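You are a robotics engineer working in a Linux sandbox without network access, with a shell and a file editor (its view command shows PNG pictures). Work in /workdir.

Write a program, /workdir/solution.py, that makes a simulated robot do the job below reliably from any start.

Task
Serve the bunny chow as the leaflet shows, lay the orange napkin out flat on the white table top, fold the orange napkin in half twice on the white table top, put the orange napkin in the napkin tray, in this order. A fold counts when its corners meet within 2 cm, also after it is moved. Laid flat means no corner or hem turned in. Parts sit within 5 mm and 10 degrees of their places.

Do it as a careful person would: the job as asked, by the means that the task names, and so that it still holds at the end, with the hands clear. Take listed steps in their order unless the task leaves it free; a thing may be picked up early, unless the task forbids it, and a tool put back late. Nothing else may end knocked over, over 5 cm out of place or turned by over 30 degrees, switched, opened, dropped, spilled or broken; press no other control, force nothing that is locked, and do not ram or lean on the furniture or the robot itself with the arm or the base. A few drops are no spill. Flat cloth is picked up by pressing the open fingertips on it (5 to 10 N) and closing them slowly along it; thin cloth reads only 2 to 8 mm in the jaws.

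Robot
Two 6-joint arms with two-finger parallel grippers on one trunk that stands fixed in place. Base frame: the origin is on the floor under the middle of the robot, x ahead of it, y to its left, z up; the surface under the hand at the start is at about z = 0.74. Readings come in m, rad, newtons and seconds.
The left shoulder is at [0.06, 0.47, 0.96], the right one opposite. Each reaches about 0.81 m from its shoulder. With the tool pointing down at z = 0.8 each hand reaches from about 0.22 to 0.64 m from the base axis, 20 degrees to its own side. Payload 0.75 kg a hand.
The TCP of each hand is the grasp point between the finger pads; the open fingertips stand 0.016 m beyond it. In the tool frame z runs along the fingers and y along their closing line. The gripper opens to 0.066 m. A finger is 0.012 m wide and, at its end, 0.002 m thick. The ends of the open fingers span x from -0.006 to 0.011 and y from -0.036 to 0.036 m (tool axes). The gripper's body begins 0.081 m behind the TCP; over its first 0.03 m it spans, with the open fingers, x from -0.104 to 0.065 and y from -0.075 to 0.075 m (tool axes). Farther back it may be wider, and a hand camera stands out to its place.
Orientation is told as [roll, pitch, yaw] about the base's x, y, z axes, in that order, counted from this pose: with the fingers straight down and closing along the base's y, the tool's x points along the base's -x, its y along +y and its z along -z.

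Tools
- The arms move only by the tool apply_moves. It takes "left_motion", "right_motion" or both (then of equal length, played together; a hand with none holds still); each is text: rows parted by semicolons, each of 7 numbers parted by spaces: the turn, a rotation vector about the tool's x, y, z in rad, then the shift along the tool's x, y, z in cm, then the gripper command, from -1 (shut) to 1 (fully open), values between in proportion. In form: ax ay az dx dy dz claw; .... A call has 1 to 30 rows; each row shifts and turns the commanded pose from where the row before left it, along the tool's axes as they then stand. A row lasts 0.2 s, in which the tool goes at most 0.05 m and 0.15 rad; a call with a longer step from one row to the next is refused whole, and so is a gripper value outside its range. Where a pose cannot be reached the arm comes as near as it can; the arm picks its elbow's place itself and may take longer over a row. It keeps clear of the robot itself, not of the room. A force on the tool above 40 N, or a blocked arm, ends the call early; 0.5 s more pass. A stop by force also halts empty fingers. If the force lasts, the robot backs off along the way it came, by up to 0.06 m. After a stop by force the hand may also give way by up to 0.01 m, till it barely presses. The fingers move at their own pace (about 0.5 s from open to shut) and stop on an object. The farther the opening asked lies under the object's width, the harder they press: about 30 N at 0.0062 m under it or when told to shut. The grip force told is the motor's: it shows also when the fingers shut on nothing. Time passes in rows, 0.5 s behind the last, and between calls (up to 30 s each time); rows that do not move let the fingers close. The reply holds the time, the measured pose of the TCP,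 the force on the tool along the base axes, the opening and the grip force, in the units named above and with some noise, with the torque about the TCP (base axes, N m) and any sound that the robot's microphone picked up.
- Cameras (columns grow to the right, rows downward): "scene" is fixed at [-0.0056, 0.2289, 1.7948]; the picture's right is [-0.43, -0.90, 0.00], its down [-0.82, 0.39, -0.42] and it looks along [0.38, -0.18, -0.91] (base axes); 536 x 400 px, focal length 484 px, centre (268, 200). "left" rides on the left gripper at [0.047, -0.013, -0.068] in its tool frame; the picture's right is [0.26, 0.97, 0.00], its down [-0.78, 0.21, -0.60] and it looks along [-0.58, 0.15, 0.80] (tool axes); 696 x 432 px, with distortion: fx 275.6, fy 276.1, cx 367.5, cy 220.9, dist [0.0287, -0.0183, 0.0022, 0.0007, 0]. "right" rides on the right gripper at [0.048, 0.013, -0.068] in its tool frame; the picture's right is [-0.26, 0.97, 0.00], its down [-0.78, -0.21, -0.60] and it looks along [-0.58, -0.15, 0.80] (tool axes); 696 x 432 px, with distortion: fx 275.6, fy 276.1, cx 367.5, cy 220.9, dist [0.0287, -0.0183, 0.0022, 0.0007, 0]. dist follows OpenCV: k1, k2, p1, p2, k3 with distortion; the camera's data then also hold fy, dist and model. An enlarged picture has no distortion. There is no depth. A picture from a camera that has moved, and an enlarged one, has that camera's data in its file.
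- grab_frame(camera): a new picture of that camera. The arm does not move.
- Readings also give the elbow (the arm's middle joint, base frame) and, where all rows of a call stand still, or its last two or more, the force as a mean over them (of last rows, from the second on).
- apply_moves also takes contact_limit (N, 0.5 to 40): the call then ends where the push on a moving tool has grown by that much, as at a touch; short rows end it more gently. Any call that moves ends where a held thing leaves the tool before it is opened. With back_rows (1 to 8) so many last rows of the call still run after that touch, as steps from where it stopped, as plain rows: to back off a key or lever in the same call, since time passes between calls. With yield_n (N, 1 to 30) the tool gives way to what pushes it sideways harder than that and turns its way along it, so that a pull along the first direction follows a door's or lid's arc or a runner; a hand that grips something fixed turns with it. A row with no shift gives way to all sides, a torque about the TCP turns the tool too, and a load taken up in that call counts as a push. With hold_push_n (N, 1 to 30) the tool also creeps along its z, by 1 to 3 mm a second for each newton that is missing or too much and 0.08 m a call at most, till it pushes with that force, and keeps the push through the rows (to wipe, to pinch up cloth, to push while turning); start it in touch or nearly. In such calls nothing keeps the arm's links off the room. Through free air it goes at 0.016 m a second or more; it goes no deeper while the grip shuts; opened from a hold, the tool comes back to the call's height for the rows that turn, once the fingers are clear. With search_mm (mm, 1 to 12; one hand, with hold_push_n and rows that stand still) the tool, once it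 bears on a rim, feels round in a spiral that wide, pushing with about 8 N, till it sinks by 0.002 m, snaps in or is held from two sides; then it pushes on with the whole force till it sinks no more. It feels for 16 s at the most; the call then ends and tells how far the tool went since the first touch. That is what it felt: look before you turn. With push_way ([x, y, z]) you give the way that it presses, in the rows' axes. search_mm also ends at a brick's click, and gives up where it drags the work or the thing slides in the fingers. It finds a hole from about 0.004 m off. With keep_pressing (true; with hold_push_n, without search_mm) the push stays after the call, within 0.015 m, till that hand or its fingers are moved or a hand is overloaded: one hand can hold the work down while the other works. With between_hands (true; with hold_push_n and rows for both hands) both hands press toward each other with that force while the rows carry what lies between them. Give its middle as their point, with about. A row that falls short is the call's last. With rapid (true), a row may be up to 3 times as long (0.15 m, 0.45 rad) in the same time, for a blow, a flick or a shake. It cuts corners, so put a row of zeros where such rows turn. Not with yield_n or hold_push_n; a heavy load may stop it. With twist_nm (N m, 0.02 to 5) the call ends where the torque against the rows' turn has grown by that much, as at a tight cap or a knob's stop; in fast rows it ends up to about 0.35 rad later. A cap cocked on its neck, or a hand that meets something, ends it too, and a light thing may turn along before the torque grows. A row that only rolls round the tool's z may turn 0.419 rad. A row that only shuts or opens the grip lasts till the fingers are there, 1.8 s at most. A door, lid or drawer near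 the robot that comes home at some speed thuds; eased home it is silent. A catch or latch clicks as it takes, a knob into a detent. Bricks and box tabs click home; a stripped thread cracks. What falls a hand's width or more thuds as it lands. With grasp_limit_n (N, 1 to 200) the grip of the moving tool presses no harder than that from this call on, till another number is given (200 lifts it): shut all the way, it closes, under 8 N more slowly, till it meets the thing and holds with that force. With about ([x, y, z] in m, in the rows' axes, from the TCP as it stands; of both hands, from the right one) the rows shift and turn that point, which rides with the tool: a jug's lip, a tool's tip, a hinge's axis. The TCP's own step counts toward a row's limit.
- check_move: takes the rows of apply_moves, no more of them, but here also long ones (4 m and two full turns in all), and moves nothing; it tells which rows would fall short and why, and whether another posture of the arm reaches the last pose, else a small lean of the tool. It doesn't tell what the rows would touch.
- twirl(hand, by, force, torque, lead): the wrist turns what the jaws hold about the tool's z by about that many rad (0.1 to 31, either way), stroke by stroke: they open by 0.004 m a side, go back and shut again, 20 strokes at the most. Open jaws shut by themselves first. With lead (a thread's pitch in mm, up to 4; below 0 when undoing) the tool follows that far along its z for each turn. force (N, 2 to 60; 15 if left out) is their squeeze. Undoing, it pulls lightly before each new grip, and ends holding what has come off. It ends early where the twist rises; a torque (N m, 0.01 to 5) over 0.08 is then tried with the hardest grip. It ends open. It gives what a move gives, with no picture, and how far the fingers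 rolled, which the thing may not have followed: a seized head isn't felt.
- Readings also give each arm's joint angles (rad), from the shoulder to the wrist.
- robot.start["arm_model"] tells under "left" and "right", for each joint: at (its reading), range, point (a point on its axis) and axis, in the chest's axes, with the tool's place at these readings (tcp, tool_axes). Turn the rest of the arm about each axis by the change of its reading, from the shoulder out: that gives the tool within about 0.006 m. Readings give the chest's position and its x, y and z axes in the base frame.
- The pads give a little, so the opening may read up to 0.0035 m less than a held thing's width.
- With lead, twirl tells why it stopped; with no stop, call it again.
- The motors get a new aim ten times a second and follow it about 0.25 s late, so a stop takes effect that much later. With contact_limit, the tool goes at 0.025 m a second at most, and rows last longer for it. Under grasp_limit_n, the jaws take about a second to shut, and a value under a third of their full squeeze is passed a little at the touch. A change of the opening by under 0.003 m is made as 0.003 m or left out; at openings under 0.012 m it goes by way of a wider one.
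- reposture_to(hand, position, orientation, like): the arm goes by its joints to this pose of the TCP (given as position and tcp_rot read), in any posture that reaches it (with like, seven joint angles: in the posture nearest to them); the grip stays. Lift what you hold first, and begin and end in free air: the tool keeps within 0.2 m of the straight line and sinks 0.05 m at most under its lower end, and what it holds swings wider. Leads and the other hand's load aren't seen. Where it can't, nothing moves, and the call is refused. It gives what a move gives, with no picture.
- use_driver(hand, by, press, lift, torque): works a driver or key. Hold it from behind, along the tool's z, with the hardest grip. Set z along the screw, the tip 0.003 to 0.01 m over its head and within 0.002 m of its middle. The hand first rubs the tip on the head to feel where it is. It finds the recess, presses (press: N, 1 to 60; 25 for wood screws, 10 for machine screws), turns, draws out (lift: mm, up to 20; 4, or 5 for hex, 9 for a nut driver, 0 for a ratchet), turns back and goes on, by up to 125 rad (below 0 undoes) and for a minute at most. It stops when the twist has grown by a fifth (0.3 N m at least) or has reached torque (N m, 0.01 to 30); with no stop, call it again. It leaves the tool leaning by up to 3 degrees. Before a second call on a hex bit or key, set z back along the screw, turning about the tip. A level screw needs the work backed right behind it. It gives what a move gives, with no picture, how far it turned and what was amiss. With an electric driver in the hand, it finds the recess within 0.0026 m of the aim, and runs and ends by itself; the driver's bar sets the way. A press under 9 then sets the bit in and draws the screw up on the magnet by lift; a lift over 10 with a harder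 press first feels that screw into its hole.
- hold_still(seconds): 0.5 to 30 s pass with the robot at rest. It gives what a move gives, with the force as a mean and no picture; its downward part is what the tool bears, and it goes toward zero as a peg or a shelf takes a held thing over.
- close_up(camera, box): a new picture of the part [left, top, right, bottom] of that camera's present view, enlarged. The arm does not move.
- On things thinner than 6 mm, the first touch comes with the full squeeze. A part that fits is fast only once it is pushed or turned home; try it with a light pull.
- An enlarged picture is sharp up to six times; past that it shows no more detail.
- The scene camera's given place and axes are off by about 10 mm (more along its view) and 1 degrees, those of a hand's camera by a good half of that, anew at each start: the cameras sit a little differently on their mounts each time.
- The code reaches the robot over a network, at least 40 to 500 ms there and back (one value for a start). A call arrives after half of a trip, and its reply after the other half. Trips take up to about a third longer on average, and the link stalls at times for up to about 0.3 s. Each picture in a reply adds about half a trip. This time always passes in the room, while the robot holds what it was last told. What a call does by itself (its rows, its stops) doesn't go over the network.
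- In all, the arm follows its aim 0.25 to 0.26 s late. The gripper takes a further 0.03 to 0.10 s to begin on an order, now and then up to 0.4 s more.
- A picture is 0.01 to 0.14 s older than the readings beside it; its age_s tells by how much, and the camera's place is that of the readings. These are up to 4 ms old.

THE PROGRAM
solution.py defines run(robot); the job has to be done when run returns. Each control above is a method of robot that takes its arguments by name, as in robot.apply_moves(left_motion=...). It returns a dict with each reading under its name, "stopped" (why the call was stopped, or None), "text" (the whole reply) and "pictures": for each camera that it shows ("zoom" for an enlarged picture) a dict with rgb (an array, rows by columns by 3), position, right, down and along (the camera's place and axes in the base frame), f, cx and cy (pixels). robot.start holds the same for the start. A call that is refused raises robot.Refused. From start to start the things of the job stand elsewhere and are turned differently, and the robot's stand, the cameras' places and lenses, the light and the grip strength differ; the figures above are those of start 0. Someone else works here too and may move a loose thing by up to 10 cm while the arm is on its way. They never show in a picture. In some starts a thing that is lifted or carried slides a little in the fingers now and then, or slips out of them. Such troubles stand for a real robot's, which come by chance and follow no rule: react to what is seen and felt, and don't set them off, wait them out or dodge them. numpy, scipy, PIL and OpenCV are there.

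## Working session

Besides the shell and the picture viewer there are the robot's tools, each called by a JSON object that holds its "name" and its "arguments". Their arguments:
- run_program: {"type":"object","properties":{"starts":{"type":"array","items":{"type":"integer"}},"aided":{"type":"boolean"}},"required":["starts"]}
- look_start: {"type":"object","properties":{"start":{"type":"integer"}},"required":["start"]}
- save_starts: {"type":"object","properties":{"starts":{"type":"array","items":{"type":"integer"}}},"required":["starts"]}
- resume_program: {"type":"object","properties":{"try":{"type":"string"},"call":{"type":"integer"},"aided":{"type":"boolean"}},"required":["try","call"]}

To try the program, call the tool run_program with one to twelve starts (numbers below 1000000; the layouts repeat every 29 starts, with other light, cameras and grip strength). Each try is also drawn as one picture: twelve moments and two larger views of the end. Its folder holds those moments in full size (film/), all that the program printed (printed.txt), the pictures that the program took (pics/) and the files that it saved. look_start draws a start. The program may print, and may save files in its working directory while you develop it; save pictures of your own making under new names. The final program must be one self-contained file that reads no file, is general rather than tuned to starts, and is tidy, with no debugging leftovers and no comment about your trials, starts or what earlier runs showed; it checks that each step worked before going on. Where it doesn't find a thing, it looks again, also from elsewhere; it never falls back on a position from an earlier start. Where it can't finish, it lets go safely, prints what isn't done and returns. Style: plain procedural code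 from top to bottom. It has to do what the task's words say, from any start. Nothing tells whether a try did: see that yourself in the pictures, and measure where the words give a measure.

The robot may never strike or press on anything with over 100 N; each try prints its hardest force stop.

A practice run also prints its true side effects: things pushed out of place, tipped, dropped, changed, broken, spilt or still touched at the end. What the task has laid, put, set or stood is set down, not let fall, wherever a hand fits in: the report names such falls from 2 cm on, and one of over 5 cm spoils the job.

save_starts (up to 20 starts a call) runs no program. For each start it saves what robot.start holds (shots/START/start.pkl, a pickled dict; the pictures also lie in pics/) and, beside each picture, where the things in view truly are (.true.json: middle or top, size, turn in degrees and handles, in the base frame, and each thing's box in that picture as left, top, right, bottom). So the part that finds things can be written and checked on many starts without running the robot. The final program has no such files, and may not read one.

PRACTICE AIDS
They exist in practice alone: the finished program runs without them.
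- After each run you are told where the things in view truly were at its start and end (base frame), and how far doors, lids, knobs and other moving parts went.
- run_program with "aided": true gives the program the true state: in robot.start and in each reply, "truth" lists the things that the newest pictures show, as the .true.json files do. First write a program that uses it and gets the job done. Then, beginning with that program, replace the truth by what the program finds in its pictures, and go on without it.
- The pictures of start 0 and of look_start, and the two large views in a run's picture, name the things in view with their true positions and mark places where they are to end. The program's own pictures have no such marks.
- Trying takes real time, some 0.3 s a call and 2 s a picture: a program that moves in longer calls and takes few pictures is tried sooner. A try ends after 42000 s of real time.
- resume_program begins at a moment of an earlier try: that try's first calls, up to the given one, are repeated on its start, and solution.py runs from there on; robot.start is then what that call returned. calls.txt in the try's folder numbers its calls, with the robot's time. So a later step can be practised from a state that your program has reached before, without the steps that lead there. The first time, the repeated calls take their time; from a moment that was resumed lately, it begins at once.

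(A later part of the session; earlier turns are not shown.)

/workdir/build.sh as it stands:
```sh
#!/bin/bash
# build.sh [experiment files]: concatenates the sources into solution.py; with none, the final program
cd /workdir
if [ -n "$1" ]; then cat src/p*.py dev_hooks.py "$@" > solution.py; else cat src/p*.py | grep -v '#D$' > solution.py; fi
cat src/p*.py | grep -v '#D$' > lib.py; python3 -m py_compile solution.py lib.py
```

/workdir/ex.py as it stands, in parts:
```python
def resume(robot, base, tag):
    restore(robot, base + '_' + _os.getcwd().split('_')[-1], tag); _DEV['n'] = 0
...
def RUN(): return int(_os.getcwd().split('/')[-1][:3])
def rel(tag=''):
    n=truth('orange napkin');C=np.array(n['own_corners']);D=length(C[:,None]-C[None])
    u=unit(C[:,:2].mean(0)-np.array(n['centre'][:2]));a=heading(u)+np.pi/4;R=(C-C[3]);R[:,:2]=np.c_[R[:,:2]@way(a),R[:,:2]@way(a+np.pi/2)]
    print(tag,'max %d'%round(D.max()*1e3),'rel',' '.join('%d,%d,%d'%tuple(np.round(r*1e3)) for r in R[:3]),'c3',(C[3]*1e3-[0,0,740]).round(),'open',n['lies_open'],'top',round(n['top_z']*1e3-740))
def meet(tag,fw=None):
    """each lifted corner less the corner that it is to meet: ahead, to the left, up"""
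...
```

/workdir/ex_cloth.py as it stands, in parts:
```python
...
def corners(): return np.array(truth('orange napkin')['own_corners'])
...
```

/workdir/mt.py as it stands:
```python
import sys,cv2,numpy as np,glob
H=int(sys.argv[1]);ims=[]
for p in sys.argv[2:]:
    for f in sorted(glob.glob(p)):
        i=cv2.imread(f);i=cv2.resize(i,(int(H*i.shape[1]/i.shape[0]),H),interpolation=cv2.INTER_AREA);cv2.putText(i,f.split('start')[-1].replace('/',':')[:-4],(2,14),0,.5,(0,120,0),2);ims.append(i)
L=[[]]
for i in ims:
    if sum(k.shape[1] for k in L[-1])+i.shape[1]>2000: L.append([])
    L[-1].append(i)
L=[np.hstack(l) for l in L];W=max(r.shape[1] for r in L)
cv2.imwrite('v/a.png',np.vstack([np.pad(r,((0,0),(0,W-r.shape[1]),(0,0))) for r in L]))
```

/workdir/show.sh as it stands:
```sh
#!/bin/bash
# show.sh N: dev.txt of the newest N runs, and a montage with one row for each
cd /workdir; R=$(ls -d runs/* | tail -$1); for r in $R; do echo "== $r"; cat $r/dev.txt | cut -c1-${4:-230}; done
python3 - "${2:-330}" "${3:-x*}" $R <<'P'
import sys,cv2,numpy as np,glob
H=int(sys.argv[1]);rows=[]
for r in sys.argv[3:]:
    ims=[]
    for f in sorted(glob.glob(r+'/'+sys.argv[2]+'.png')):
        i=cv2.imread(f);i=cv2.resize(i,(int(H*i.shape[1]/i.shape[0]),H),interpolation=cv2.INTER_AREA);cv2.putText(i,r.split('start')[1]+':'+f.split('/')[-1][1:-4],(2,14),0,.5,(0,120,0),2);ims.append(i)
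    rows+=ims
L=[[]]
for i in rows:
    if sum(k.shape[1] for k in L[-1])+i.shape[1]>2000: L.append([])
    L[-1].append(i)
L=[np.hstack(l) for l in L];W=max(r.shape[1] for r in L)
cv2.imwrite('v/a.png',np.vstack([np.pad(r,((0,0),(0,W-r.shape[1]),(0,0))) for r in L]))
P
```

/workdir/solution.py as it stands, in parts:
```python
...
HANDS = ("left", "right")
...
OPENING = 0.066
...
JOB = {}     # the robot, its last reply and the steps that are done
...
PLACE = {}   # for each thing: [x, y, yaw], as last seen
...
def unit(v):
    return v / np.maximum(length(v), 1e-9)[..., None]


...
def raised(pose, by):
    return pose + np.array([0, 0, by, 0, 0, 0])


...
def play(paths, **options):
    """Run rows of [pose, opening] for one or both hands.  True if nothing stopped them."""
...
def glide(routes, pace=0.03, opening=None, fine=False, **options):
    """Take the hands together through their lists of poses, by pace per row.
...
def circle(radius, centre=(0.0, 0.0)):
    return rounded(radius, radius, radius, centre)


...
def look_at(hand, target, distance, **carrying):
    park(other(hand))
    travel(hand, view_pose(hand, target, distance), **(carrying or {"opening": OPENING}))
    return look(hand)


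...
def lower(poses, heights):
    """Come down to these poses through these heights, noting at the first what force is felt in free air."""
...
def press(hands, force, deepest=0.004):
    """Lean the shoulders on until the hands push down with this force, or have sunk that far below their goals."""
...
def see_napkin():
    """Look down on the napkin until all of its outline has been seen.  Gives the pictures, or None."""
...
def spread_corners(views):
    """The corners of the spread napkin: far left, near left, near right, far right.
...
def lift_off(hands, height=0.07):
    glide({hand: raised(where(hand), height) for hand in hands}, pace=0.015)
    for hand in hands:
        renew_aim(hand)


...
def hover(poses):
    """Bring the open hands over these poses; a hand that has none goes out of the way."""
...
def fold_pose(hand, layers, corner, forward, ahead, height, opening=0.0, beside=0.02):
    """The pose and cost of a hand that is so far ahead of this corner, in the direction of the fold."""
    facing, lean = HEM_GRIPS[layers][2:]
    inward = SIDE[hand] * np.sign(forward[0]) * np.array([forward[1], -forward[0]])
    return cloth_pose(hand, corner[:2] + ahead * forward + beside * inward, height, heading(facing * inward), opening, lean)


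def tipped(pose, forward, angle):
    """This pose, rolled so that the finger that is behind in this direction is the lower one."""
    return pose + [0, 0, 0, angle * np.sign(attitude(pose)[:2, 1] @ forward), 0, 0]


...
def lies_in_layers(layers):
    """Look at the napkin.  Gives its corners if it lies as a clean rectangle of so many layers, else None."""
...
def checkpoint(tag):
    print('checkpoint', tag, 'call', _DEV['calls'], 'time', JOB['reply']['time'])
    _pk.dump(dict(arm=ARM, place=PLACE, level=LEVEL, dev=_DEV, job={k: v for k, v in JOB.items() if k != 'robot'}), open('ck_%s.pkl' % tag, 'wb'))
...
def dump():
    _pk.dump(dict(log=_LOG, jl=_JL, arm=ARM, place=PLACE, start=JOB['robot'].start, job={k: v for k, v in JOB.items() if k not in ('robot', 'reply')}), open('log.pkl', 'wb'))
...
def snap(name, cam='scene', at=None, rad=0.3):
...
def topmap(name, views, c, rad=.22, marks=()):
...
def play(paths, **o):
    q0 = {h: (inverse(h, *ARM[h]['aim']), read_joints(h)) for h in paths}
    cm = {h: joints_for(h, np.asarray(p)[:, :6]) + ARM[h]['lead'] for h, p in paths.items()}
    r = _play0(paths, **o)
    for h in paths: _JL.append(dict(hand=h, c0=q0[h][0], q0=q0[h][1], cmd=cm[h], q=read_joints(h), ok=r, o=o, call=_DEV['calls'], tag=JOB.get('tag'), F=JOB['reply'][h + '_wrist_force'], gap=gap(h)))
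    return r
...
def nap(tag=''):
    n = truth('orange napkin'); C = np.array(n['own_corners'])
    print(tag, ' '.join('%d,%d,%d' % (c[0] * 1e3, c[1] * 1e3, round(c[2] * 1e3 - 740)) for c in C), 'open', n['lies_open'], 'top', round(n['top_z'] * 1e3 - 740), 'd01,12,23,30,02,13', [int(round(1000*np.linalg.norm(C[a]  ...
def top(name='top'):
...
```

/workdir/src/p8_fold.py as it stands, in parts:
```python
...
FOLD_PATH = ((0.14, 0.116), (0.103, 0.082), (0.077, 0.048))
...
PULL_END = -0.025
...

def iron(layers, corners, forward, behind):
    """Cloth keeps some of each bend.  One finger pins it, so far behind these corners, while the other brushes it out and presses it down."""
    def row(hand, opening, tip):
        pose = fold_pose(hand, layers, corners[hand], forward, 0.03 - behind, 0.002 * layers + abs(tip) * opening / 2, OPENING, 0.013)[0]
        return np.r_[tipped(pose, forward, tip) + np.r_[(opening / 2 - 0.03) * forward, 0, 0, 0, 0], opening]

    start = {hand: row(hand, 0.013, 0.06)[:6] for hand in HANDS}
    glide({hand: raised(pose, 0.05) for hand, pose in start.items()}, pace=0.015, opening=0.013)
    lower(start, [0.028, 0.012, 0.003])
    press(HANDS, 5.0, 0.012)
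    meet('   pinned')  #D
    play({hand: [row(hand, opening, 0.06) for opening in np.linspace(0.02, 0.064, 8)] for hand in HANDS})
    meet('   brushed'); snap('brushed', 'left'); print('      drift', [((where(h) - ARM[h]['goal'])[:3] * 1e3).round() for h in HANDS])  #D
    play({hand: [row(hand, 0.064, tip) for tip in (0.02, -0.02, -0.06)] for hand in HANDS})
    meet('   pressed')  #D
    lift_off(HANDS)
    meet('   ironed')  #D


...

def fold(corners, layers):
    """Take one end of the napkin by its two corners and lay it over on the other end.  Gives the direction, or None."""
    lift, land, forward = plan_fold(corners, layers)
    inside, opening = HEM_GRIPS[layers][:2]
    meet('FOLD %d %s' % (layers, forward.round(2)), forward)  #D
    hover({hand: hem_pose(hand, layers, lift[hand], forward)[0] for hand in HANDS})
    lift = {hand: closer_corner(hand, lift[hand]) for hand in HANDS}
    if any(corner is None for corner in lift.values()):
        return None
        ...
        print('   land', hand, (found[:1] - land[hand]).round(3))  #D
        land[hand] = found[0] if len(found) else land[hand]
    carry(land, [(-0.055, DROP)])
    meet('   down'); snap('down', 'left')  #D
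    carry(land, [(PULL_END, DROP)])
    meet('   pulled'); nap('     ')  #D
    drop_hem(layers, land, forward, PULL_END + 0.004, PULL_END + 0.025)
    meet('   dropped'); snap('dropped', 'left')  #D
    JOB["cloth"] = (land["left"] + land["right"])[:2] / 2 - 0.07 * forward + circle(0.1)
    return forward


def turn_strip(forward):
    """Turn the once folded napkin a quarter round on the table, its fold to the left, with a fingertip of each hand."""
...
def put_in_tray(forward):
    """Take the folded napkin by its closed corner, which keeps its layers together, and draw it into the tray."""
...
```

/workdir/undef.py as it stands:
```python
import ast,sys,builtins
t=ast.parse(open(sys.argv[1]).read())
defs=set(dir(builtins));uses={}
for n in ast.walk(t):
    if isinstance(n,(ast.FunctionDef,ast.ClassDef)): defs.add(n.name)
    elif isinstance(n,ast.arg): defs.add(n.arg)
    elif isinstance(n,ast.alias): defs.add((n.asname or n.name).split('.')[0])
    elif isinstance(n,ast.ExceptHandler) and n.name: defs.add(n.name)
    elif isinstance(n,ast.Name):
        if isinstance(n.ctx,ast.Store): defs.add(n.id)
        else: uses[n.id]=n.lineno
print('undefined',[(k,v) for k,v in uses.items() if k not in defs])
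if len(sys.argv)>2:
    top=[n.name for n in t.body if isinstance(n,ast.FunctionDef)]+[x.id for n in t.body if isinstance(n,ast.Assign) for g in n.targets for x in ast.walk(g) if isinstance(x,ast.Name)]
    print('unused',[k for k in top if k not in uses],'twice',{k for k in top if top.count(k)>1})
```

```bash
cd /workdir && for r in runs/05[6-9]* runs/06[0-7]*; do echo "== $r $(grep -o 's_fold(\|fold_over(' $r/solution.py | sort | uniq -c | tr '\n' ' ')"; cat $r/dev.txt $r/printed.txt 2>/dev/null | grep 'd01' | sed 's/d01,12,23,30,02,13//' | tail -5 | cut -c1-150; done
```

```text
== runs/056_start8 
 201,153,14 179,-115,36 220,-114,275 222,165,267 open 0.16 top 295  [270, 242, 279, 254, 374, 366]
 198,158,1 245,-125,1 306,-114,182 307,164,171 open 0.33 top 202  [287, 191, 278, 202, 344, 341]
 200,157,1 240,-127,1 391,-113,107 391,169,93 open 0.6 top 126  [287, 185, 282, 212, 347, 345]
 231,170,1 247,-119,1 504,-110,8 501,171,1 open 0.9 top 29  [289, 257, 281, 270, 391, 386]
top 233,167,1 254,-120,1 535,-106,1 508,181,3 open 0.94 top 13  [288, 281, 288, 275, 407, 394]
== runs/057_start17 
 482,253,1 525,139,12 536,112,1 575,315,1 open 0.28 top 64  [122, 31, 207, 112, 151, 183]
 483,252,1 479,108,2 484,34,1 622,267,1 open 0.39 top 49  [144, 74, 271, 140, 218, 214]
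top 483,252,1 477,108,2 484,34,1 627,266,1 open 0.4 top 44  [144, 74, 273, 145, 218, 218]
== runs/058_start13 
 351,74,0 337,7,15 470,-67,1 454,163,3 open 0.35 top 60  [70, 153, 231, 136, 185, 195]
 282,132,50 229,-119,67 282,-135,301 283,136,300 open 0.12 top 321  [257, 240, 271, 250, 366, 350]
 250,145,1 251,-143,1 513,-135,2 513,124,6 open 0.9 top 31  [288, 262, 259, 264, 384, 374]
top 259,147,1 259,-142,1 542,-143,4 540,142,1 open 0.95 top 11  [289, 283, 285, 281, 405, 400]
== runs/059_start13 
hang 254,156,32 231,-131,28 251,-138,26 254,154,31 open 0.08 top 178  [288, 21, 292, 2, 294, 286]
down 298,156,1 289,-133,1 300,-140,1 306,157,1 open 0.44 top 27  [289, 13, 297, 8, 296, 290]
open 298,156,1 284,-131,1 295,-138,1 306,157,1 open 0.46 top 29  [287, 13, 295, 8, 294, 289]
 301,152,2 297,-138,1 309,-144,1 308,153,1 open 0.48 top 28  [290, 13, 297, 7, 296, 291]
top 301,152,2 297,-138,1 309,-144,1 308,153,1 open 0.48 top 28  [290, 13, 297, 7, 296, 291]
== runs/060_start13 
top 294,24,1 262,20,2 256,12,1 301,17,3 open 0.29 top 27  [32, 10, 45, 10, 40, 39]
pinched 296,41,1 264,34,2 259,27,1 302,35,2 open 0.26 top 26  [33, 9, 44, 9, 40, 38]
rim 272,116,1 247,96,2 245,87,1 280,113,2 open 0.22 top 84  [32, 9, 44, 9, 40, 37]
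in 270,249,6 254,225,7 253,216,6 279,248,6 open 0.26 top 43  [29, 9, 41, 9, 37, 34]
 270,248,6 254,223,7 253,215,6 279,247,6 open 0.29 top 30  [30, 8, 41, 9, 37, 35]
== runs/061_start13 
pinched 525,17,1 280,-40,2 277,-48,3 505,8,2 open 0.4 top 26  [252, 9, 235, 22, 256, 230]
hang 287,-31,23 273,-31,30 255,-35,30 289,-40,39 open 0.08 top 187  [16, 18, 36, 18, 33, 20]
down 315,-22,1 306,-20,2 301,-21,4 348,-24,1 open 0.23 top 35  [9, 5, 47, 33, 14, 42]
 325,-20,1 315,-17,2 310,-18,4 358,-22,1 open 0.24 top 38  [10, 5, 48, 33, 15, 43]
top 325,-20,1 315,-17,2 310,-18,4 358,-22,1 open 0.24 top 38  [10, 5, 48, 33, 15, 43]
== runs/062_start13       2 fold_over( 
late 274,144,1 279,-144,1 317,-142,58 309,135,58 open 0.48 top 71  [288, 69, 277, 67, 295, 286]
down 265,141,1 274,-143,1 302,-136,4 300,140,7 open 0.45 top 19  [284, 29, 276, 36, 279, 284]
open 267,142,1 259,-141,1 315,-145,17 305,134,18 open 0.46 top 29  [283, 58, 279, 42, 291, 279]
off 267,142,1 257,-142,1 286,-135,34 305,134,18 open 0.47 top 34  [284, 44, 270, 42, 280, 281]
top 267,142,1 257,-142,1 287,-135,34 305,134,18 open 0.47 top 34  [284, 45, 270, 42, 280, 281]
== runs/063_start13       2 fold_over( 
down 270,143,1 270,-144,1 300,-139,8 302,134,11 open 0.5 top 17  [287, 31, 273, 35, 284, 280]
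open 268,141,1 265,-142,1 284,-146,5 293,135,10 open 0.5 top 15  [283, 20, 281, 27, 287, 279]
swept 231,141,1 223,-143,1 242,-147,1 255,134,10 open 0.5 top 15  [284, 19, 281, 27, 288, 279]
off 228,142,1 224,-143,1 243,-147,1 253,135,13 open 0.5 top 15  [285, 19, 282, 29, 289, 280]
top 228,142,1 224,-143,1 243,-147,1 253,135,13 open 0.5 top 15  [285, 19, 282, 29, 289, 280]
== runs/064_start13       2 s_fold( 
late 565,20,1 286,-53,4 263,7,14 538,76,31 open 0.53 top 49  [288, 65, 284, 69, 303, 284]
down 568,-3,1 293,-60,3 294,-8,1 555,43,6 open 0.51 top 18  [281, 52, 266, 48, 274, 282]
open 570,-16,1 288,-52,2 293,1,1 559,32,2 open 0.51 top 18  [284, 53, 268, 49, 278, 284]
off 570,-16,1 285,-49,3 288,1,1 560,32,2 open 0.51 top 21  [287, 50, 274, 49, 283, 287]
top 570,-16,1 285,-49,3 288,1,1 560,32,2 open 0.51 top 21  [287, 50, 274, 49, 283, 287]
== runs/065_start13       3 fold_over( 
late 277,45,1 274,-116,1 275,-120,1 314,-44,42 open 0.31 top 77  [161, 4, 95, 105, 165, 92]
down 293,56,2 274,-117,1 275,-120,1 315,-73,11 open 0.3 top 46  [174, 3, 63, 131, 177, 61]
open 294,56,2 274,-116,1 275,-120,1 312,-93,26 open 0.31 top 31  [173, 4, 52, 152, 177, 51]
off 294,56,2 274,-116,1 275,-120,1 311,-90,25 open 0.31 top 32  [173, 4, 53, 149, 177, 51]
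top 294,56,2 274,-116,1 275,-120,1 311,-90,25 open 0.31 top 32  [173, 4, 53, 149, 177, 51]
== runs/066_start13       2 fold_over( 
late 379,27,11 526,-83,1 527,-83,1 466,-84,66 open 0.27 top 71  [184, 1, 89, 151, 185, 88]
down 388,15,12 526,-83,1 527,-83,1 488,-80,34 open 0.26 top 40  [170, 1, 51, 140, 170, 50]
open 389,8,13 526,-83,1 527,-84,1 527,-83,10 open 0.26 top 32  [165, 1, 9, 165, 166, 9]
off 389,8,13 526,-83,1 527,-84,1 527,-83,10 open 0.26 top 32  [165, 1, 9, 165, 166, 9]
top 389,8,13 526,-83,1 527,-84,1 527,-83,10 open 0.26 top 32  [165, 1, 9, 165, 166, 9]
== runs/067_start13 
  lifted 208,9,1 487,-64,1 485,-64,2 209,6,9 open 0.45 top 62  [288, 2, 285, 9, 286, 287]
  off 198,-16,6 487,-64,1 485,-64,2 203,-16,16 open 0.5 top 16  [293, 2, 286, 11, 291, 288]
  pinched 192,-6,3 482,-61,1 480,-60,2 196,-5,15 open 0.47 top 19  [295, 2, 290, 13, 293, 292]
  lifted 195,20,1 477,-64,1 475,-63,2 198,20,9 open 0.46 top 49  [294, 2, 289, 9, 292, 291]
  off 193,8,6 477,-64,1 475,-63,2 197,8,16 open 0.48 top 21  [293, 2, 287, 11, 291, 289]
```

```bash
cd /workdir && ls runs/101_start0/x* runs/102_start0/x* | xargs -n1 basename | tr '\n' ' '; python3 mt.py 420 'runs/101_start0/x0[1-6]*' 'runs/102_start0/x0[1-3]*'
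```

```text
x01_pinched.png x02_down.png x03_dropped.png x04_brushed.png x05_brushed.png x06_L2.png x01_brushed.png x02_brushed.png x03_L2.png x04_L2.png x05_pinched.png x06_down.png x07_dropped.png x08_drop2.png x09_brushed.png x10_brushed.png x11_L4.png 
```

View /workdir/v/a.png

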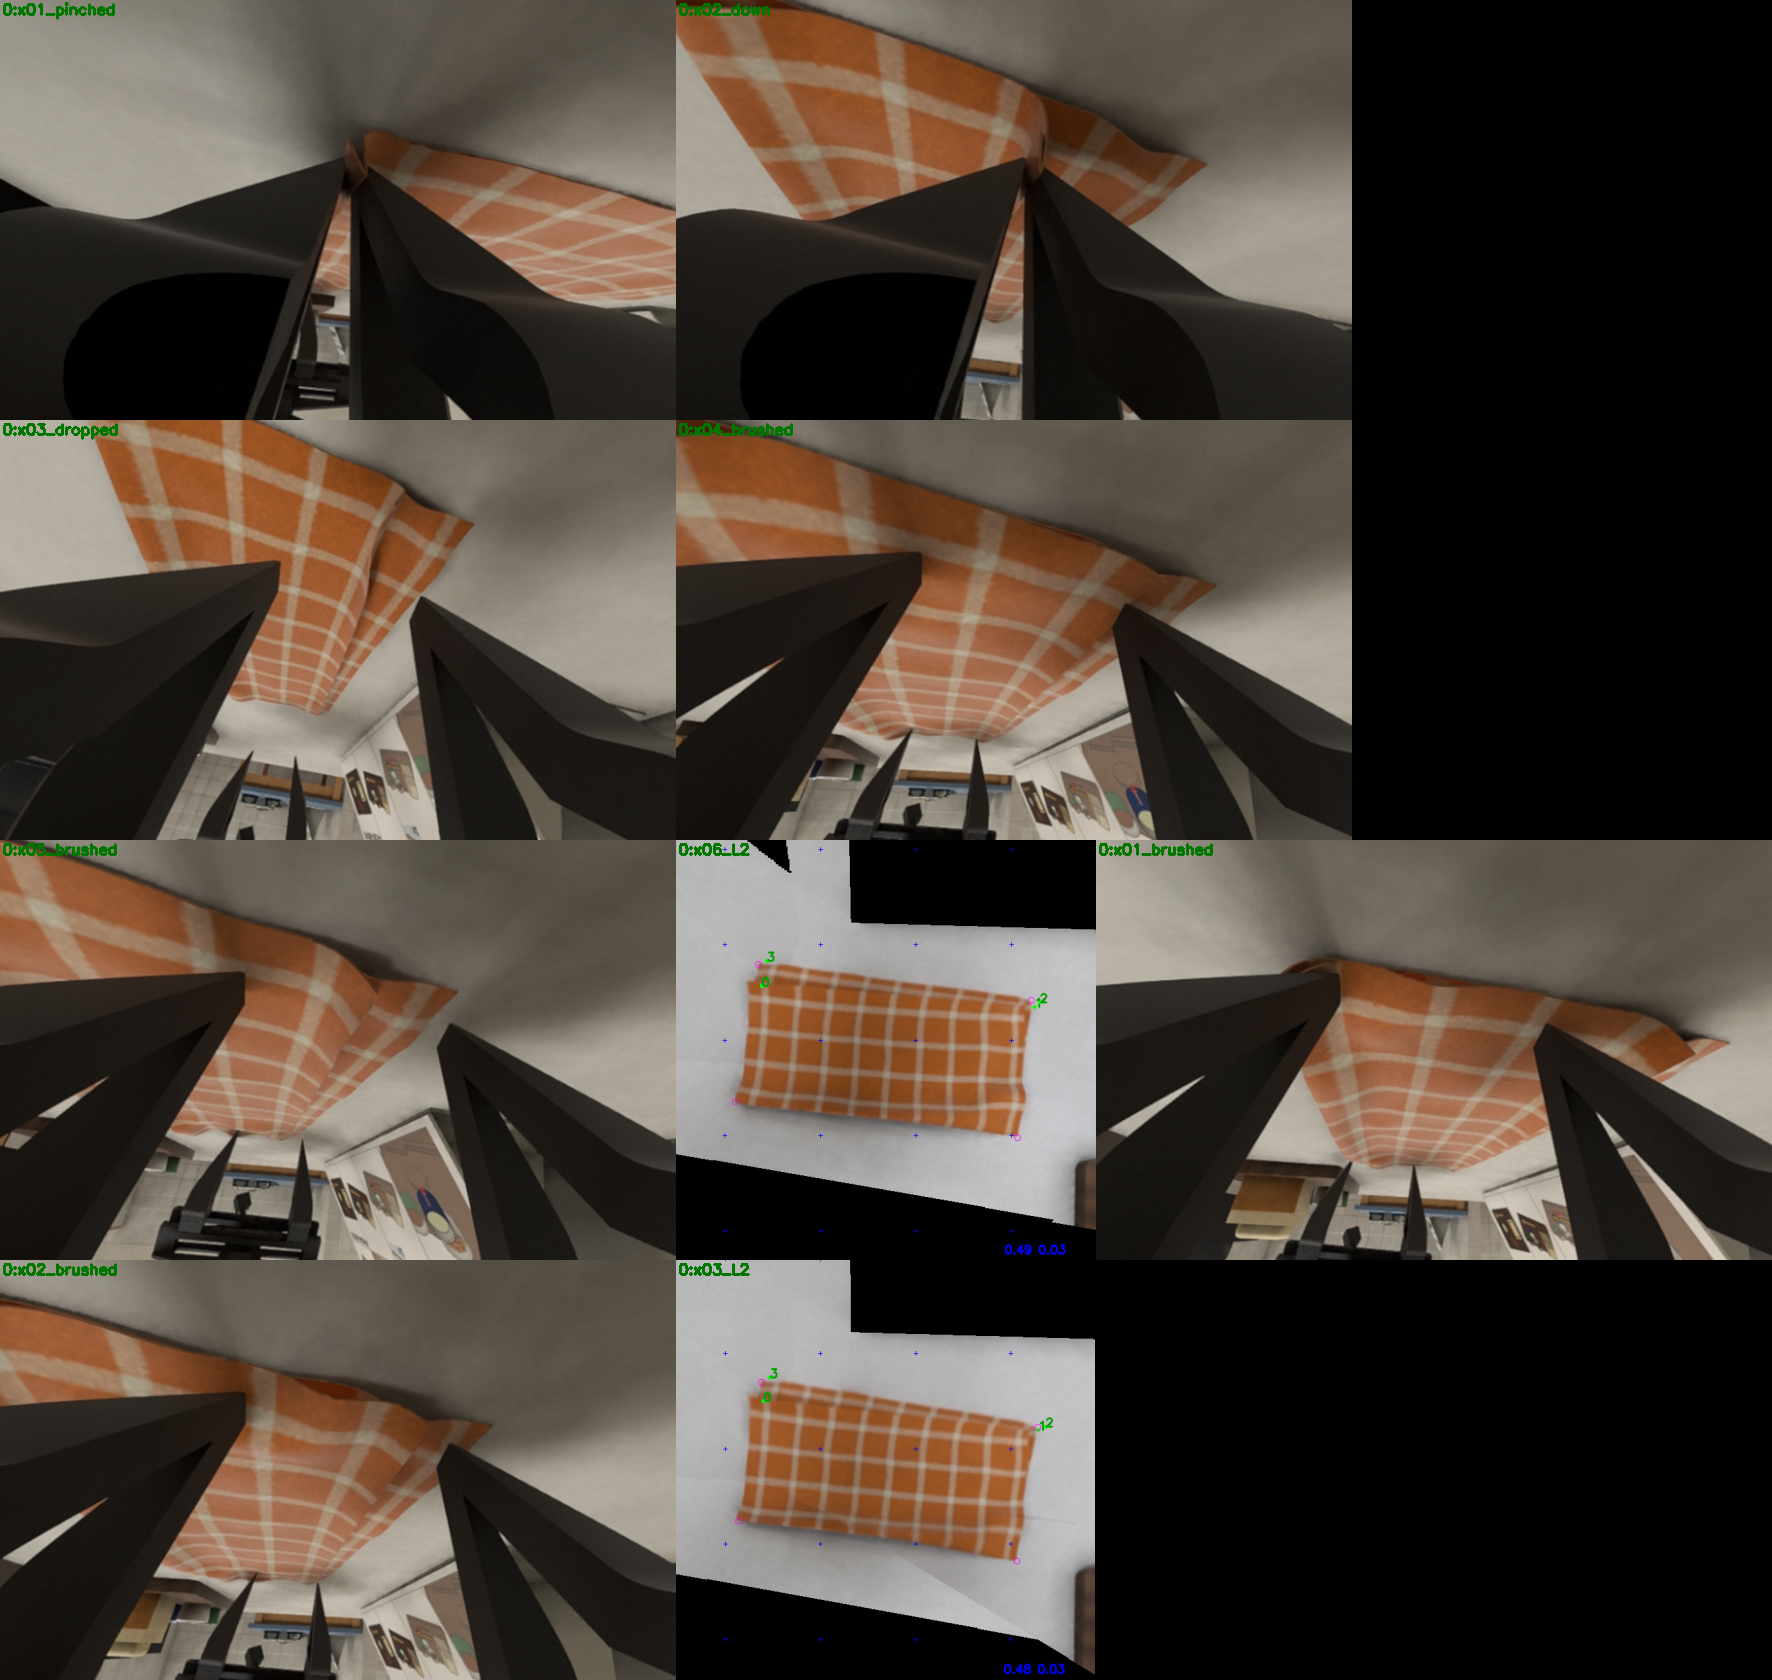

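```bash
cd /workdir && cat > e37.py <<'P'
def brush(layers, corners, forward, behind, beside, tip=0.04, force=5.0):
    def row(hand, opening, tip, shift=0.0):
        pose = fold_pose(hand, layers, corners[hand], forward, 0.03 - behind, 0.002 * layers + abs(tip) * opening / 2, OPENING, beside)[0]
        return np.r_[tipped(pose, forward, tip) + np.r_[(opening / 2 - 0.03 + shift) * forward, 0, 0, 0, 0], opening]
    start = {hand: row(hand, 0.013, tip)[:6] for hand in HANDS}
    glide({hand: raised(pose, 0.05) for hand, pose in start.items()}, pace=0.015, opening=0.013)
    lower(start, [0.028, 0.012, 0.003])
    press(HANDS, force, 0.012)
    meet('   pinned')
    for ops in ((.02,.026,.032,.038,.044),(.05,.057,.064)):
        play({hand: [row(hand, opening, tip) for opening in ops] for hand in HANDS})
        meet('   brushed %.3f'%ops[-1]); snap('brushed', 'right')
    play({hand: [row(hand, 0.064, tip) for tip in (0.02, -0.02, -0.06)] for hand in HANDS});meet('   pressed')
    lift_off(HANDS);meet('   off');snap('off','right')
def run(robot):
    resume(robot,'103','f1')
    try:
        f=JOB['fw'];Q=spread_corners(see_napkin());hem=dict(zip(HANDS,Q[[0,3]]));meet('start')
        hover({hand: fold_pose(hand, 1, hem[hand], f, -0.04, 0.0, OPENING)[0] for hand in HANDS})
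        for beh,bes in {107:((.08,.075),(.07,.018)),108:((.08,.03),(.07,.018))}[RUN()]: brush(1,hem,f,beh,bes)
        lies_in_layers(2);checkpoint('f1')
    finally: dump()
P
./build.sh ex.py e37.py && python3 undef.py solution.py
```

```text
undefined []
```

{"name": "resume_program", "arguments": {"try": "103_start0", "call": 451, "aided": true}}

```text
start 0: the program ran to its end; ended at 807 s after 49 calls; force stops 0; side effects: none; picture: runs/107_start0/film.png
truly, at the start (base frame, m): serving board middle [0.292, -0.208, 0.748], turned -93.0 degrees; curry-filled loaf middle [0.448, -0.098, 0.77], turned 59.0 degrees; bread plug middle [0.383, 0.008, 0.752], turned -14.0 degrees; sambal spoon middle [0.485, -0.198, 0.746], turned -155.0 degrees; carrot sambal dish middle [0.55, -0.083, 0.756], turned 143.0 degrees; chutney dish middle [0.382, -0.402, 0.756], turned -6.0 degrees; raita dish middle [0.277, -0.375, 0.756], turned -136.0 degrees; orange napkin middle [0.471, 0.186, 0.759], its own corners [[0.447, 0.205, 0.741], [0.422, 0.133, 0.749], [0.506, 0.051, 0.741], [0.531, 0.258, 0.743]], 28% lying open; tray top [0.389, 0.428, 0.745], turned -78.0 degrees; napkin tray middle [0.389, 0.428, 0.754], turned -78.0 degrees; leaflet middle [0.715, -0.168, 0.873], turned -92.0 degrees
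truly, at the end (base frame, m): serving board middle [0.287, -0.284, 0.748], turned -92.0 degrees; curry-filled loaf middle [0.289, -0.221, 0.779], turned -92.0 degrees; bread plug middle [0.289, -0.223, 0.812], turned 88.0 degrees; sambal spoon middle [0.229, -0.323, 0.755], turned -92.0 degrees; carrot sambal dish middle [0.337, -0.298, 0.765], turned 169.0 degrees; chutney dish middle [0.334, -0.362, 0.765], turned -106.0 degrees; raita dish middle [0.282, -0.329, 0.765], turned 134.0 degrees; orange napkin middle [0.516, 0.036, 0.742], its own corners [[0.576, 0.174, 0.755], [0.597, -0.092, 0.746], [0.59, -0.099, 0.741], [0.583, 0.179, 0.741]], 48% lying open; white table top top [0.506, 0.04, 0.74], turned -90.0 degrees; tray top [0.389, 0.428, 0.745], turned -78.0 degrees; leaflet middle [0.715, -0.168, 0.873], turned -92.0 degrees
```

{"name": "resume_program", "arguments": {"try": "103_start0", "call": 451, "aided": true}}

```text
start 0: the program ran to its end; ended at 796 s after 43 calls; force stops 0; side effects: none; picture: runs/108_start0/film.png
truly, at the start (base frame, m): serving board middle [0.292, -0.208, 0.748], turned -93.0 degrees; curry-filled loaf middle [0.448, -0.098, 0.77], turned 59.0 degrees; bread plug middle [0.383, 0.008, 0.752], turned -14.0 degrees; sambal spoon middle [0.485, -0.198, 0.746], turned -155.0 degrees; carrot sambal dish middle [0.55, -0.083, 0.756], turned 143.0 degrees; chutney dish middle [0.382, -0.402, 0.756], turned -6.0 degrees; raita dish middle [0.277, -0.375, 0.756], turned -136.0 degrees; orange napkin middle [0.471, 0.186, 0.759], its own corners [[0.447, 0.205, 0.741], [0.422, 0.133, 0.749], [0.506, 0.051, 0.741], [0.531, 0.258, 0.743]], 28% lying open; tray top [0.389, 0.428, 0.745],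 turned -78.0 degrees; napkin tray middle [0.389, 0.428, 0.754], turned -78.0 degrees; leaflet middle [0.715, -0.168, 0.873], turned -92.0 degrees
truly, at the end (base frame, m): serving board middle [0.287, -0.284, 0.748], turned -92.0 degrees; curry-filled loaf middle [0.289, -0.221, 0.779], turned -92.0 degrees; bread plug middle [0.289, -0.223, 0.812], turned 88.0 degrees; sambal spoon middle [0.229, -0.323, 0.755], turned -92.0 degrees; carrot sambal dish middle [0.337, -0.298, 0.765], turned 169.0 degrees; chutney dish middle [0.334, -0.362, 0.765], turned -106.0 degrees; raita dish middle [0.282, -0.329, 0.765], turned 134.0 degrees; orange napkin middle [0.514, 0.036, 0.742], its own corners [[0.583, 0.18, 0.748], [0.581, -0.111, 0.746], [0.576, -0.111, 0.741], [0.592, 0.18, 0.741]], 50% lying open; white table top top [0.506, 0.04, 0.74], turned -90.0 degrees; tray top [0.389, 0.428, 0.745], turned -78.0 degrees; leaflet middle [0.715, -0.168, 0.873], turned -92.0 degrees
```

```bash
cd /workdir && ./show.sh 2 250 'x*' 170
```

```text
== runs/107_start0
start 0>3: -40,2,10 1>2: -51,-4,9 open 0.5 top 17
   pinned 0>3: -35,2,10 1>2: -51,-4,10 open 0.49 top 16
   brushed 0.044 0>3: -29,-4,16 1>2: -55,4,5 open 0.49 top 28
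   brushed 0.064 0>3: -9,-5,14 1>2: 7,10,9 open 0.48 top 23
   pressed 0>3: -7,-6,12 1>2: 7,10,9 open 0.48 top 24
   off 0>3: -10,-5,15 1>2: 6,7,6 open 0.48 top 19
   pinned 0>3: -12,-6,16 1>2: 6,8,7 open 0.49 top 19
   brushed 0.044 0>3: -4,-4,1 1>2: 6,7,7 open 0.49 top 19
   brushed 0.064 0>3: -7,-5,14 1>2: 7,6,6 open 0.48 top 20
   pressed 0>3: -8,-4,14 1>2: 5,5,6 open 0.48 top 21
   off 0>3: -7,-5,14 1>2: 7,7,5 open 0.48 top 16
L2 share 0.459 [0.83 0.89 0.89 0.66] [ -3.  -2. -24.  -8.] 576,174,15 597,-92,6 590,-99,1 583,179,1 open 0.48 top 16 d01,12,23,30,02,13 [267, 11, 278, 16, 274, 271]
checkpoint f1 call 500 time 806.5
== runs/108_start0
start 0>3: -40,2,10 1>2: -51,-4,9 open 0.5 top 17
   pinned 0>3: -40,2,10 1>2: -52,-4,9 open 0.5 top 17
   brushed 0.044 0>3: -21,-2,19 1>2: -41,5,13 open 0.5 top 20
   brushed 0.064 0>3: -8,-1,9 1>2: -17,10,23 open 0.5 top 24
   pressed 0>3: -7,-1,1 1>2: -22,19,27 open 0.51 top 28
   off 0>3: -9,-1,9 1>2: -2,2,16 open 0.5 top 17
   pinned 0>3: -9,-1,9 1>2: -2,2,16 open 0.5 top 17
   brushed 0.044 0>3: -9,-2,10 1>2: -1,2,15 open 0.49 top 16
   brushed 0.064 0>3: -7,-2,5 1>2: 4,0,3 open 0.49 top 12
   pressed 0>3: -6,-1,0 1>2: 5,0,4 open 0.49 top 12
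   off 0>3: -9,0,7 1>2: 5,0,5 open 0.5 top 13
L2 share 0.473 [0.82 0.88 0.91 0.85] [-7. -1. -4.  0.] 583,180,8 581,-111,6 576,-111,1 592,180,1 open 0.5 top 13 d01,12,23,30,02,13 [291, 7, 291, 11, 291, 291]
checkpoint f1 call 494 time 795.6
```

View /workdir/v/a.png

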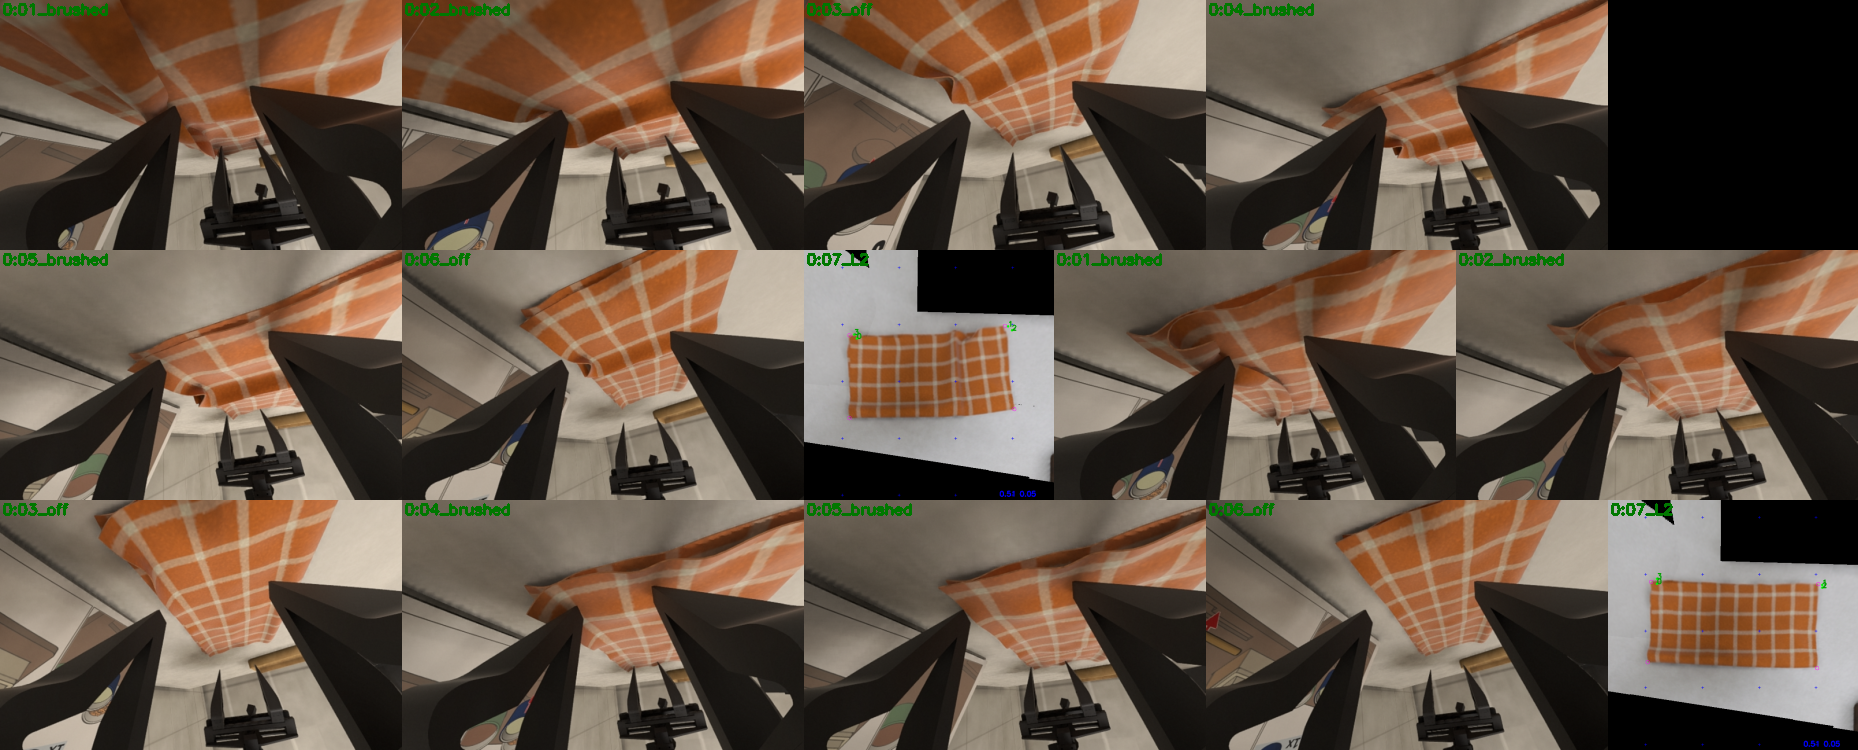

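```bash
cd /workdir && python3 - <<'P'
s=open('src/p8_fold.py').read()
a=s.index('def iron(');b=s.index('def fold(corners')
s=s[:a]+'''def brush(layers, corners, forward, behind, beside):
    """One finger of each hand pins the napkin, so far behind these corners, while the other brushes the hem out and presses it down."""
    def row(hand, opening, tip):
        pose = fold_pose(hand, layers, corners[hand], forward, 0.03 - behind, 0.002 * layers + abs(tip) * opening / 2, OPENING, beside)[0]
        return np.r_[tipped(pose, forward, tip) + np.r_[(opening / 2 - 0.03) * forward, 0, 0, 0, 0], opening]

    start = {hand: row(hand, 0.013, 0.04)[:6] for hand in HANDS}
    glide({hand: raised(pose, 0.05) for hand, pose in start.items()}, pace=0.015, opening=0.013)
    lower(start, [0.028, 0.012, 0.003])
    press(HANDS, 5.0, 0.012)
    play({hand: [row(hand, opening, 0.04) for opening in np.linspace(0.02, 0.064, 8)] for hand in HANDS})
    meet('   brushed'); snap('brushed', 'right')  #D
    play({hand: [row(hand, 0.064, tip) for tip in (0.02, -0.02, -0.06)] for hand in HANDS})
    lift_off(HANDS)
    meet('   off')  #D


def smooth_fold(layers, forward):
    """The pinch leaves the laid hem curled back: brush it out flat."""
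    views = see_napkin()
    if views is not None:
        hem = dict(zip(HANDS, spread_corners(views)[[0, 3] if forward[0] > 0 else [1, 2]]))
        across = unit(hem["left"][:2] - hem["right"][:2])
        forward = np.sign(forward[0]) * np.array([across[1], -across[0]])
        hover({hand: fold_pose(hand, layers, hem[hand], forward, -0.04, 0.0, OPENING)[0] for hand in HANDS})
        for behind, beside in ((0.08, 0.03), (0.07, 0.018)):
            brush(layers, hem, forward, behind, beside)


'''+s[b:]
s=s.replace('''    JOB["cloth"] = (land["left"] + land["right"])[:2] / 2 - 0.07 * forward + circle(0.1)
    return forward''','''    JOB["cloth"] = (land["left"] + land["right"])[:2] / 2 - 0.06 * forward + circle(0.1)
    JOB['fw'] = forward; checkpoint('drop%d' % layers)  #D
    smooth_fold(layers, forward)
    return forward''')
open('src/p8_fold.py','w').write(s)
P
cat > e36.py <<'P'
def run(robot):
    global PULL_END,FOLD_PATH
    resume(robot,'108','f1')
    try:
        f=JOB['fw']
        turn_strip(f);Q=lies_in_layers(2);JOB['Q']=Q;checkpoint('turned')
        f=fold(Q,2);JOB['fw']=f;lies_in_layers(4);rel('F2');checkpoint('f2')
        put_in_tray(f);topmap('tray', [look_at('left', PLACE['tray'], .25)], PLACE['tray'], .14); checkpoint('tray')
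    finally: dump()
P
./build.sh ex.py e36.py && python3 undef.py solution.py
```

```text
undefined []
```

{"name": "resume_program", "arguments": {"try": "108_start0", "call": 494, "aided": true}}

```text
start 0: the program ran to its end; ended at 1021 s after 123 calls; force stops 1, the hardest at 46 N; side effects: none; picture: runs/109_start0/film.png
truly, at the start (base frame, m): serving board middle [0.292, -0.208, 0.748], turned -93.0 degrees; curry-filled loaf middle [0.448, -0.098, 0.77], turned 59.0 degrees; bread plug middle [0.383, 0.008, 0.752], turned -14.0 degrees; sambal spoon middle [0.485, -0.198, 0.746], turned -155.0 degrees; carrot sambal dish middle [0.55, -0.083, 0.756], turned 143.0 degrees; chutney dish middle [0.382, -0.402, 0.756], turned -6.0 degrees; raita dish middle [0.277, -0.375, 0.756], turned -136.0 degrees; orange napkin middle [0.471, 0.186, 0.759], its own corners [[0.447, 0.205, 0.741], [0.422, 0.133, 0.749], [0.506, 0.051, 0.741], [0.531, 0.258, 0.743]], 28% lying open; tray top [0.389, 0.428, 0.745], turned -78.0 degrees; napkin tray middle [0.389, 0.428, 0.754], turned -78.0 degrees; leaflet middle [0.715, -0.168, 0.873], turned -92.0 degrees
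truly, at the end (base frame, m): serving board middle [0.287, -0.284, 0.748], turned -92.0 degrees; curry-filled loaf middle [0.289, -0.221, 0.779], turned -92.0 degrees; bread plug middle [0.289, -0.223, 0.812], turned 88.0 degrees; sambal spoon middle [0.229, -0.323, 0.755], turned -92.0 degrees; carrot sambal dish middle [0.337, -0.298, 0.765], turned 169.0 degrees; chutney dish middle [0.334, -0.362, 0.765], turned -106.0 degrees; raita dish middle [0.282, -0.329, 0.765], turned 134.0 degrees; orange napkin middle [0.379, 0.402, 0.749], its own corners [[0.441, 0.34, 0.766], [0.456, 0.343, 0.766], [0.441, 0.34, 0.767], [0.435, 0.338, 0.77]], 26% lying open; white table top top [0.506, 0.04, 0.74], turned -90.0 degrees; tray top [0.389, 0.428, 0.745], turned -78.0 degrees; napkin tray middle [0.389, 0.428, 0.754], turned -78.0 degrees
```

```bash
cd /workdir && ./show.sh 1 300 'x*' 250
```

```text
== runs/109_start0
L2 share 0.476 [0.78 0.92 0.92 0.67] [-5. -2. -5.  5.] 574,-62,9 283,-84,8 284,-80,1 575,-70,1 open 0.51 top 12 d01,12,23,30,02,13 [292, 8, 291, 11, 291, 292]
checkpoint turned call 517 time 846.1
   fold costs [np.float64(0.8), np.float64(202.9)]
FOLD 2 [1.   0.06] 574,-62,9 283,-84,8 284,-80,1 575,-70,1 open 0.51 top 12 d01,12,23,30,02,13 [292, 8, 291, 11, 291, 292]
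   corner left [ 0.002  0.    -0.08   0.075]
   corner right [ 0.002 -0.002  0.08   0.026]
   touch [(array([-2.8,  4.1,  3.5]), 12.2), (array([-4.2,  3.2,  1.9]), 13.9)]   [531] stop: row 7 (right hand): the held thing left the tool; the comma []
 gap [0.0029, 0.0022]
   pinched 2>3: -260,22,14 1>0: -257,18,22 open 0.46 top 31
   lifted 2>3: -199,12,69 1>0: -196,8,76 open 0.37 top 85
   behind left 0.0 0.03
   behind right 0.0 0.0
   apex 2>3: -149,14,128 1>0: -149,9,135 open 0.29 top 144
   land left [[ 0.01  -0.008 -0.08   0.064]]
   land right [[ 0.006 -0.008 -0.16  -0.233]]
   down 2>3: -61,5,34 1>0: -61,1,41 open 0.27 top 50
   pulled 2>3: -34,6,34 1>0: -38,-2,41 open 0.23 top 53
      561,-71,9 523,-75,50 524,-75,35 558,-79,1 open 0.23 top 53 d01,12,23,30,02,13 [56, 15, 48, 12, 45, 60]
   dropped 2>3: 4,6,7 1>0: 20,-2,-1 open 0.26 top 26
checkpoint drop2 call 556 time 899.1
   brushed 2>3: 4,3,7 1>0: 19,-3,1 open 0.26 top 24
   off 2>3: 3,2,6 1>0: 19,-3,0 open 0.27 top 23
   brushed 2>3: 4,1,6 1>0: 19,-4,0 open 0.26 top 18
   off 2>3: 5,0,6 1>0: 17,-7,0 open 0.26 top 17
L4 share 0.246 [0.56 0.83 0.56 0.61] [-9. -3.  5.  7.] 555,-72,1 572,-78,1 558,-78,7 553,-78,1 open 0.26 top 17 d01,12,23,30,02,13 [18, 15, 8, 6, 9, 19]
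F2 max 19 rel 2,6,0 19,1,0 5,0,6 c3 [553. -78.   1.] open 0.26 top 17
checkpoint f2 call 593 time 972.6
   carry costs [12, 62, 10, 10, 20, 19, 21, 71] out 135 [0.3805 0.435  0.222 ]
   carry [[0.438, 0.066, 0.74, -0.1, -0.0, 0.785], [0.423, 0.08, 0.79, 0.0, -0.0, 0.785], [0.474, 0.376, 0.82, -0.0, -0.0, 1.007], [0.359, 0.448, 0.81, -0.0, -0.0, 1.007], [0.326, 0.47, 0.76, -0.0, -0.0, 1.007]]
   start max 19 rel 2,6,0 19,1,0 5,0,6 c3 [553. -78.   1.] open 0.26 top 17
   touch [(array([-2. ,  2.7,  1. ]), 16.7)]   [608] stop: row 3 (left hand): the force on the tool passed its limit a []
 gap [0.0024]
   pinched max 21 rel 3,6,0 18,5,-1 -2,6,6 c3 [539. -60.   2.] open 0.24 top 23
   rim max 19 rel 2,6,0 17,8,0 -1,8,6 c3 [497. 228.   2.] open 0.19 top 89
   in max 22 rel 6,2,-5 21,5,-4 6,2,-3 c3 [435. 338.  30.] open 0.25 top 36
TRAY max 22 rel 6,2,-4 21,5,-4 6,2,-3 c3 [435. 338.  30.] open 0.26 top 30
checkpoint tray call 617 time 1020.2
```

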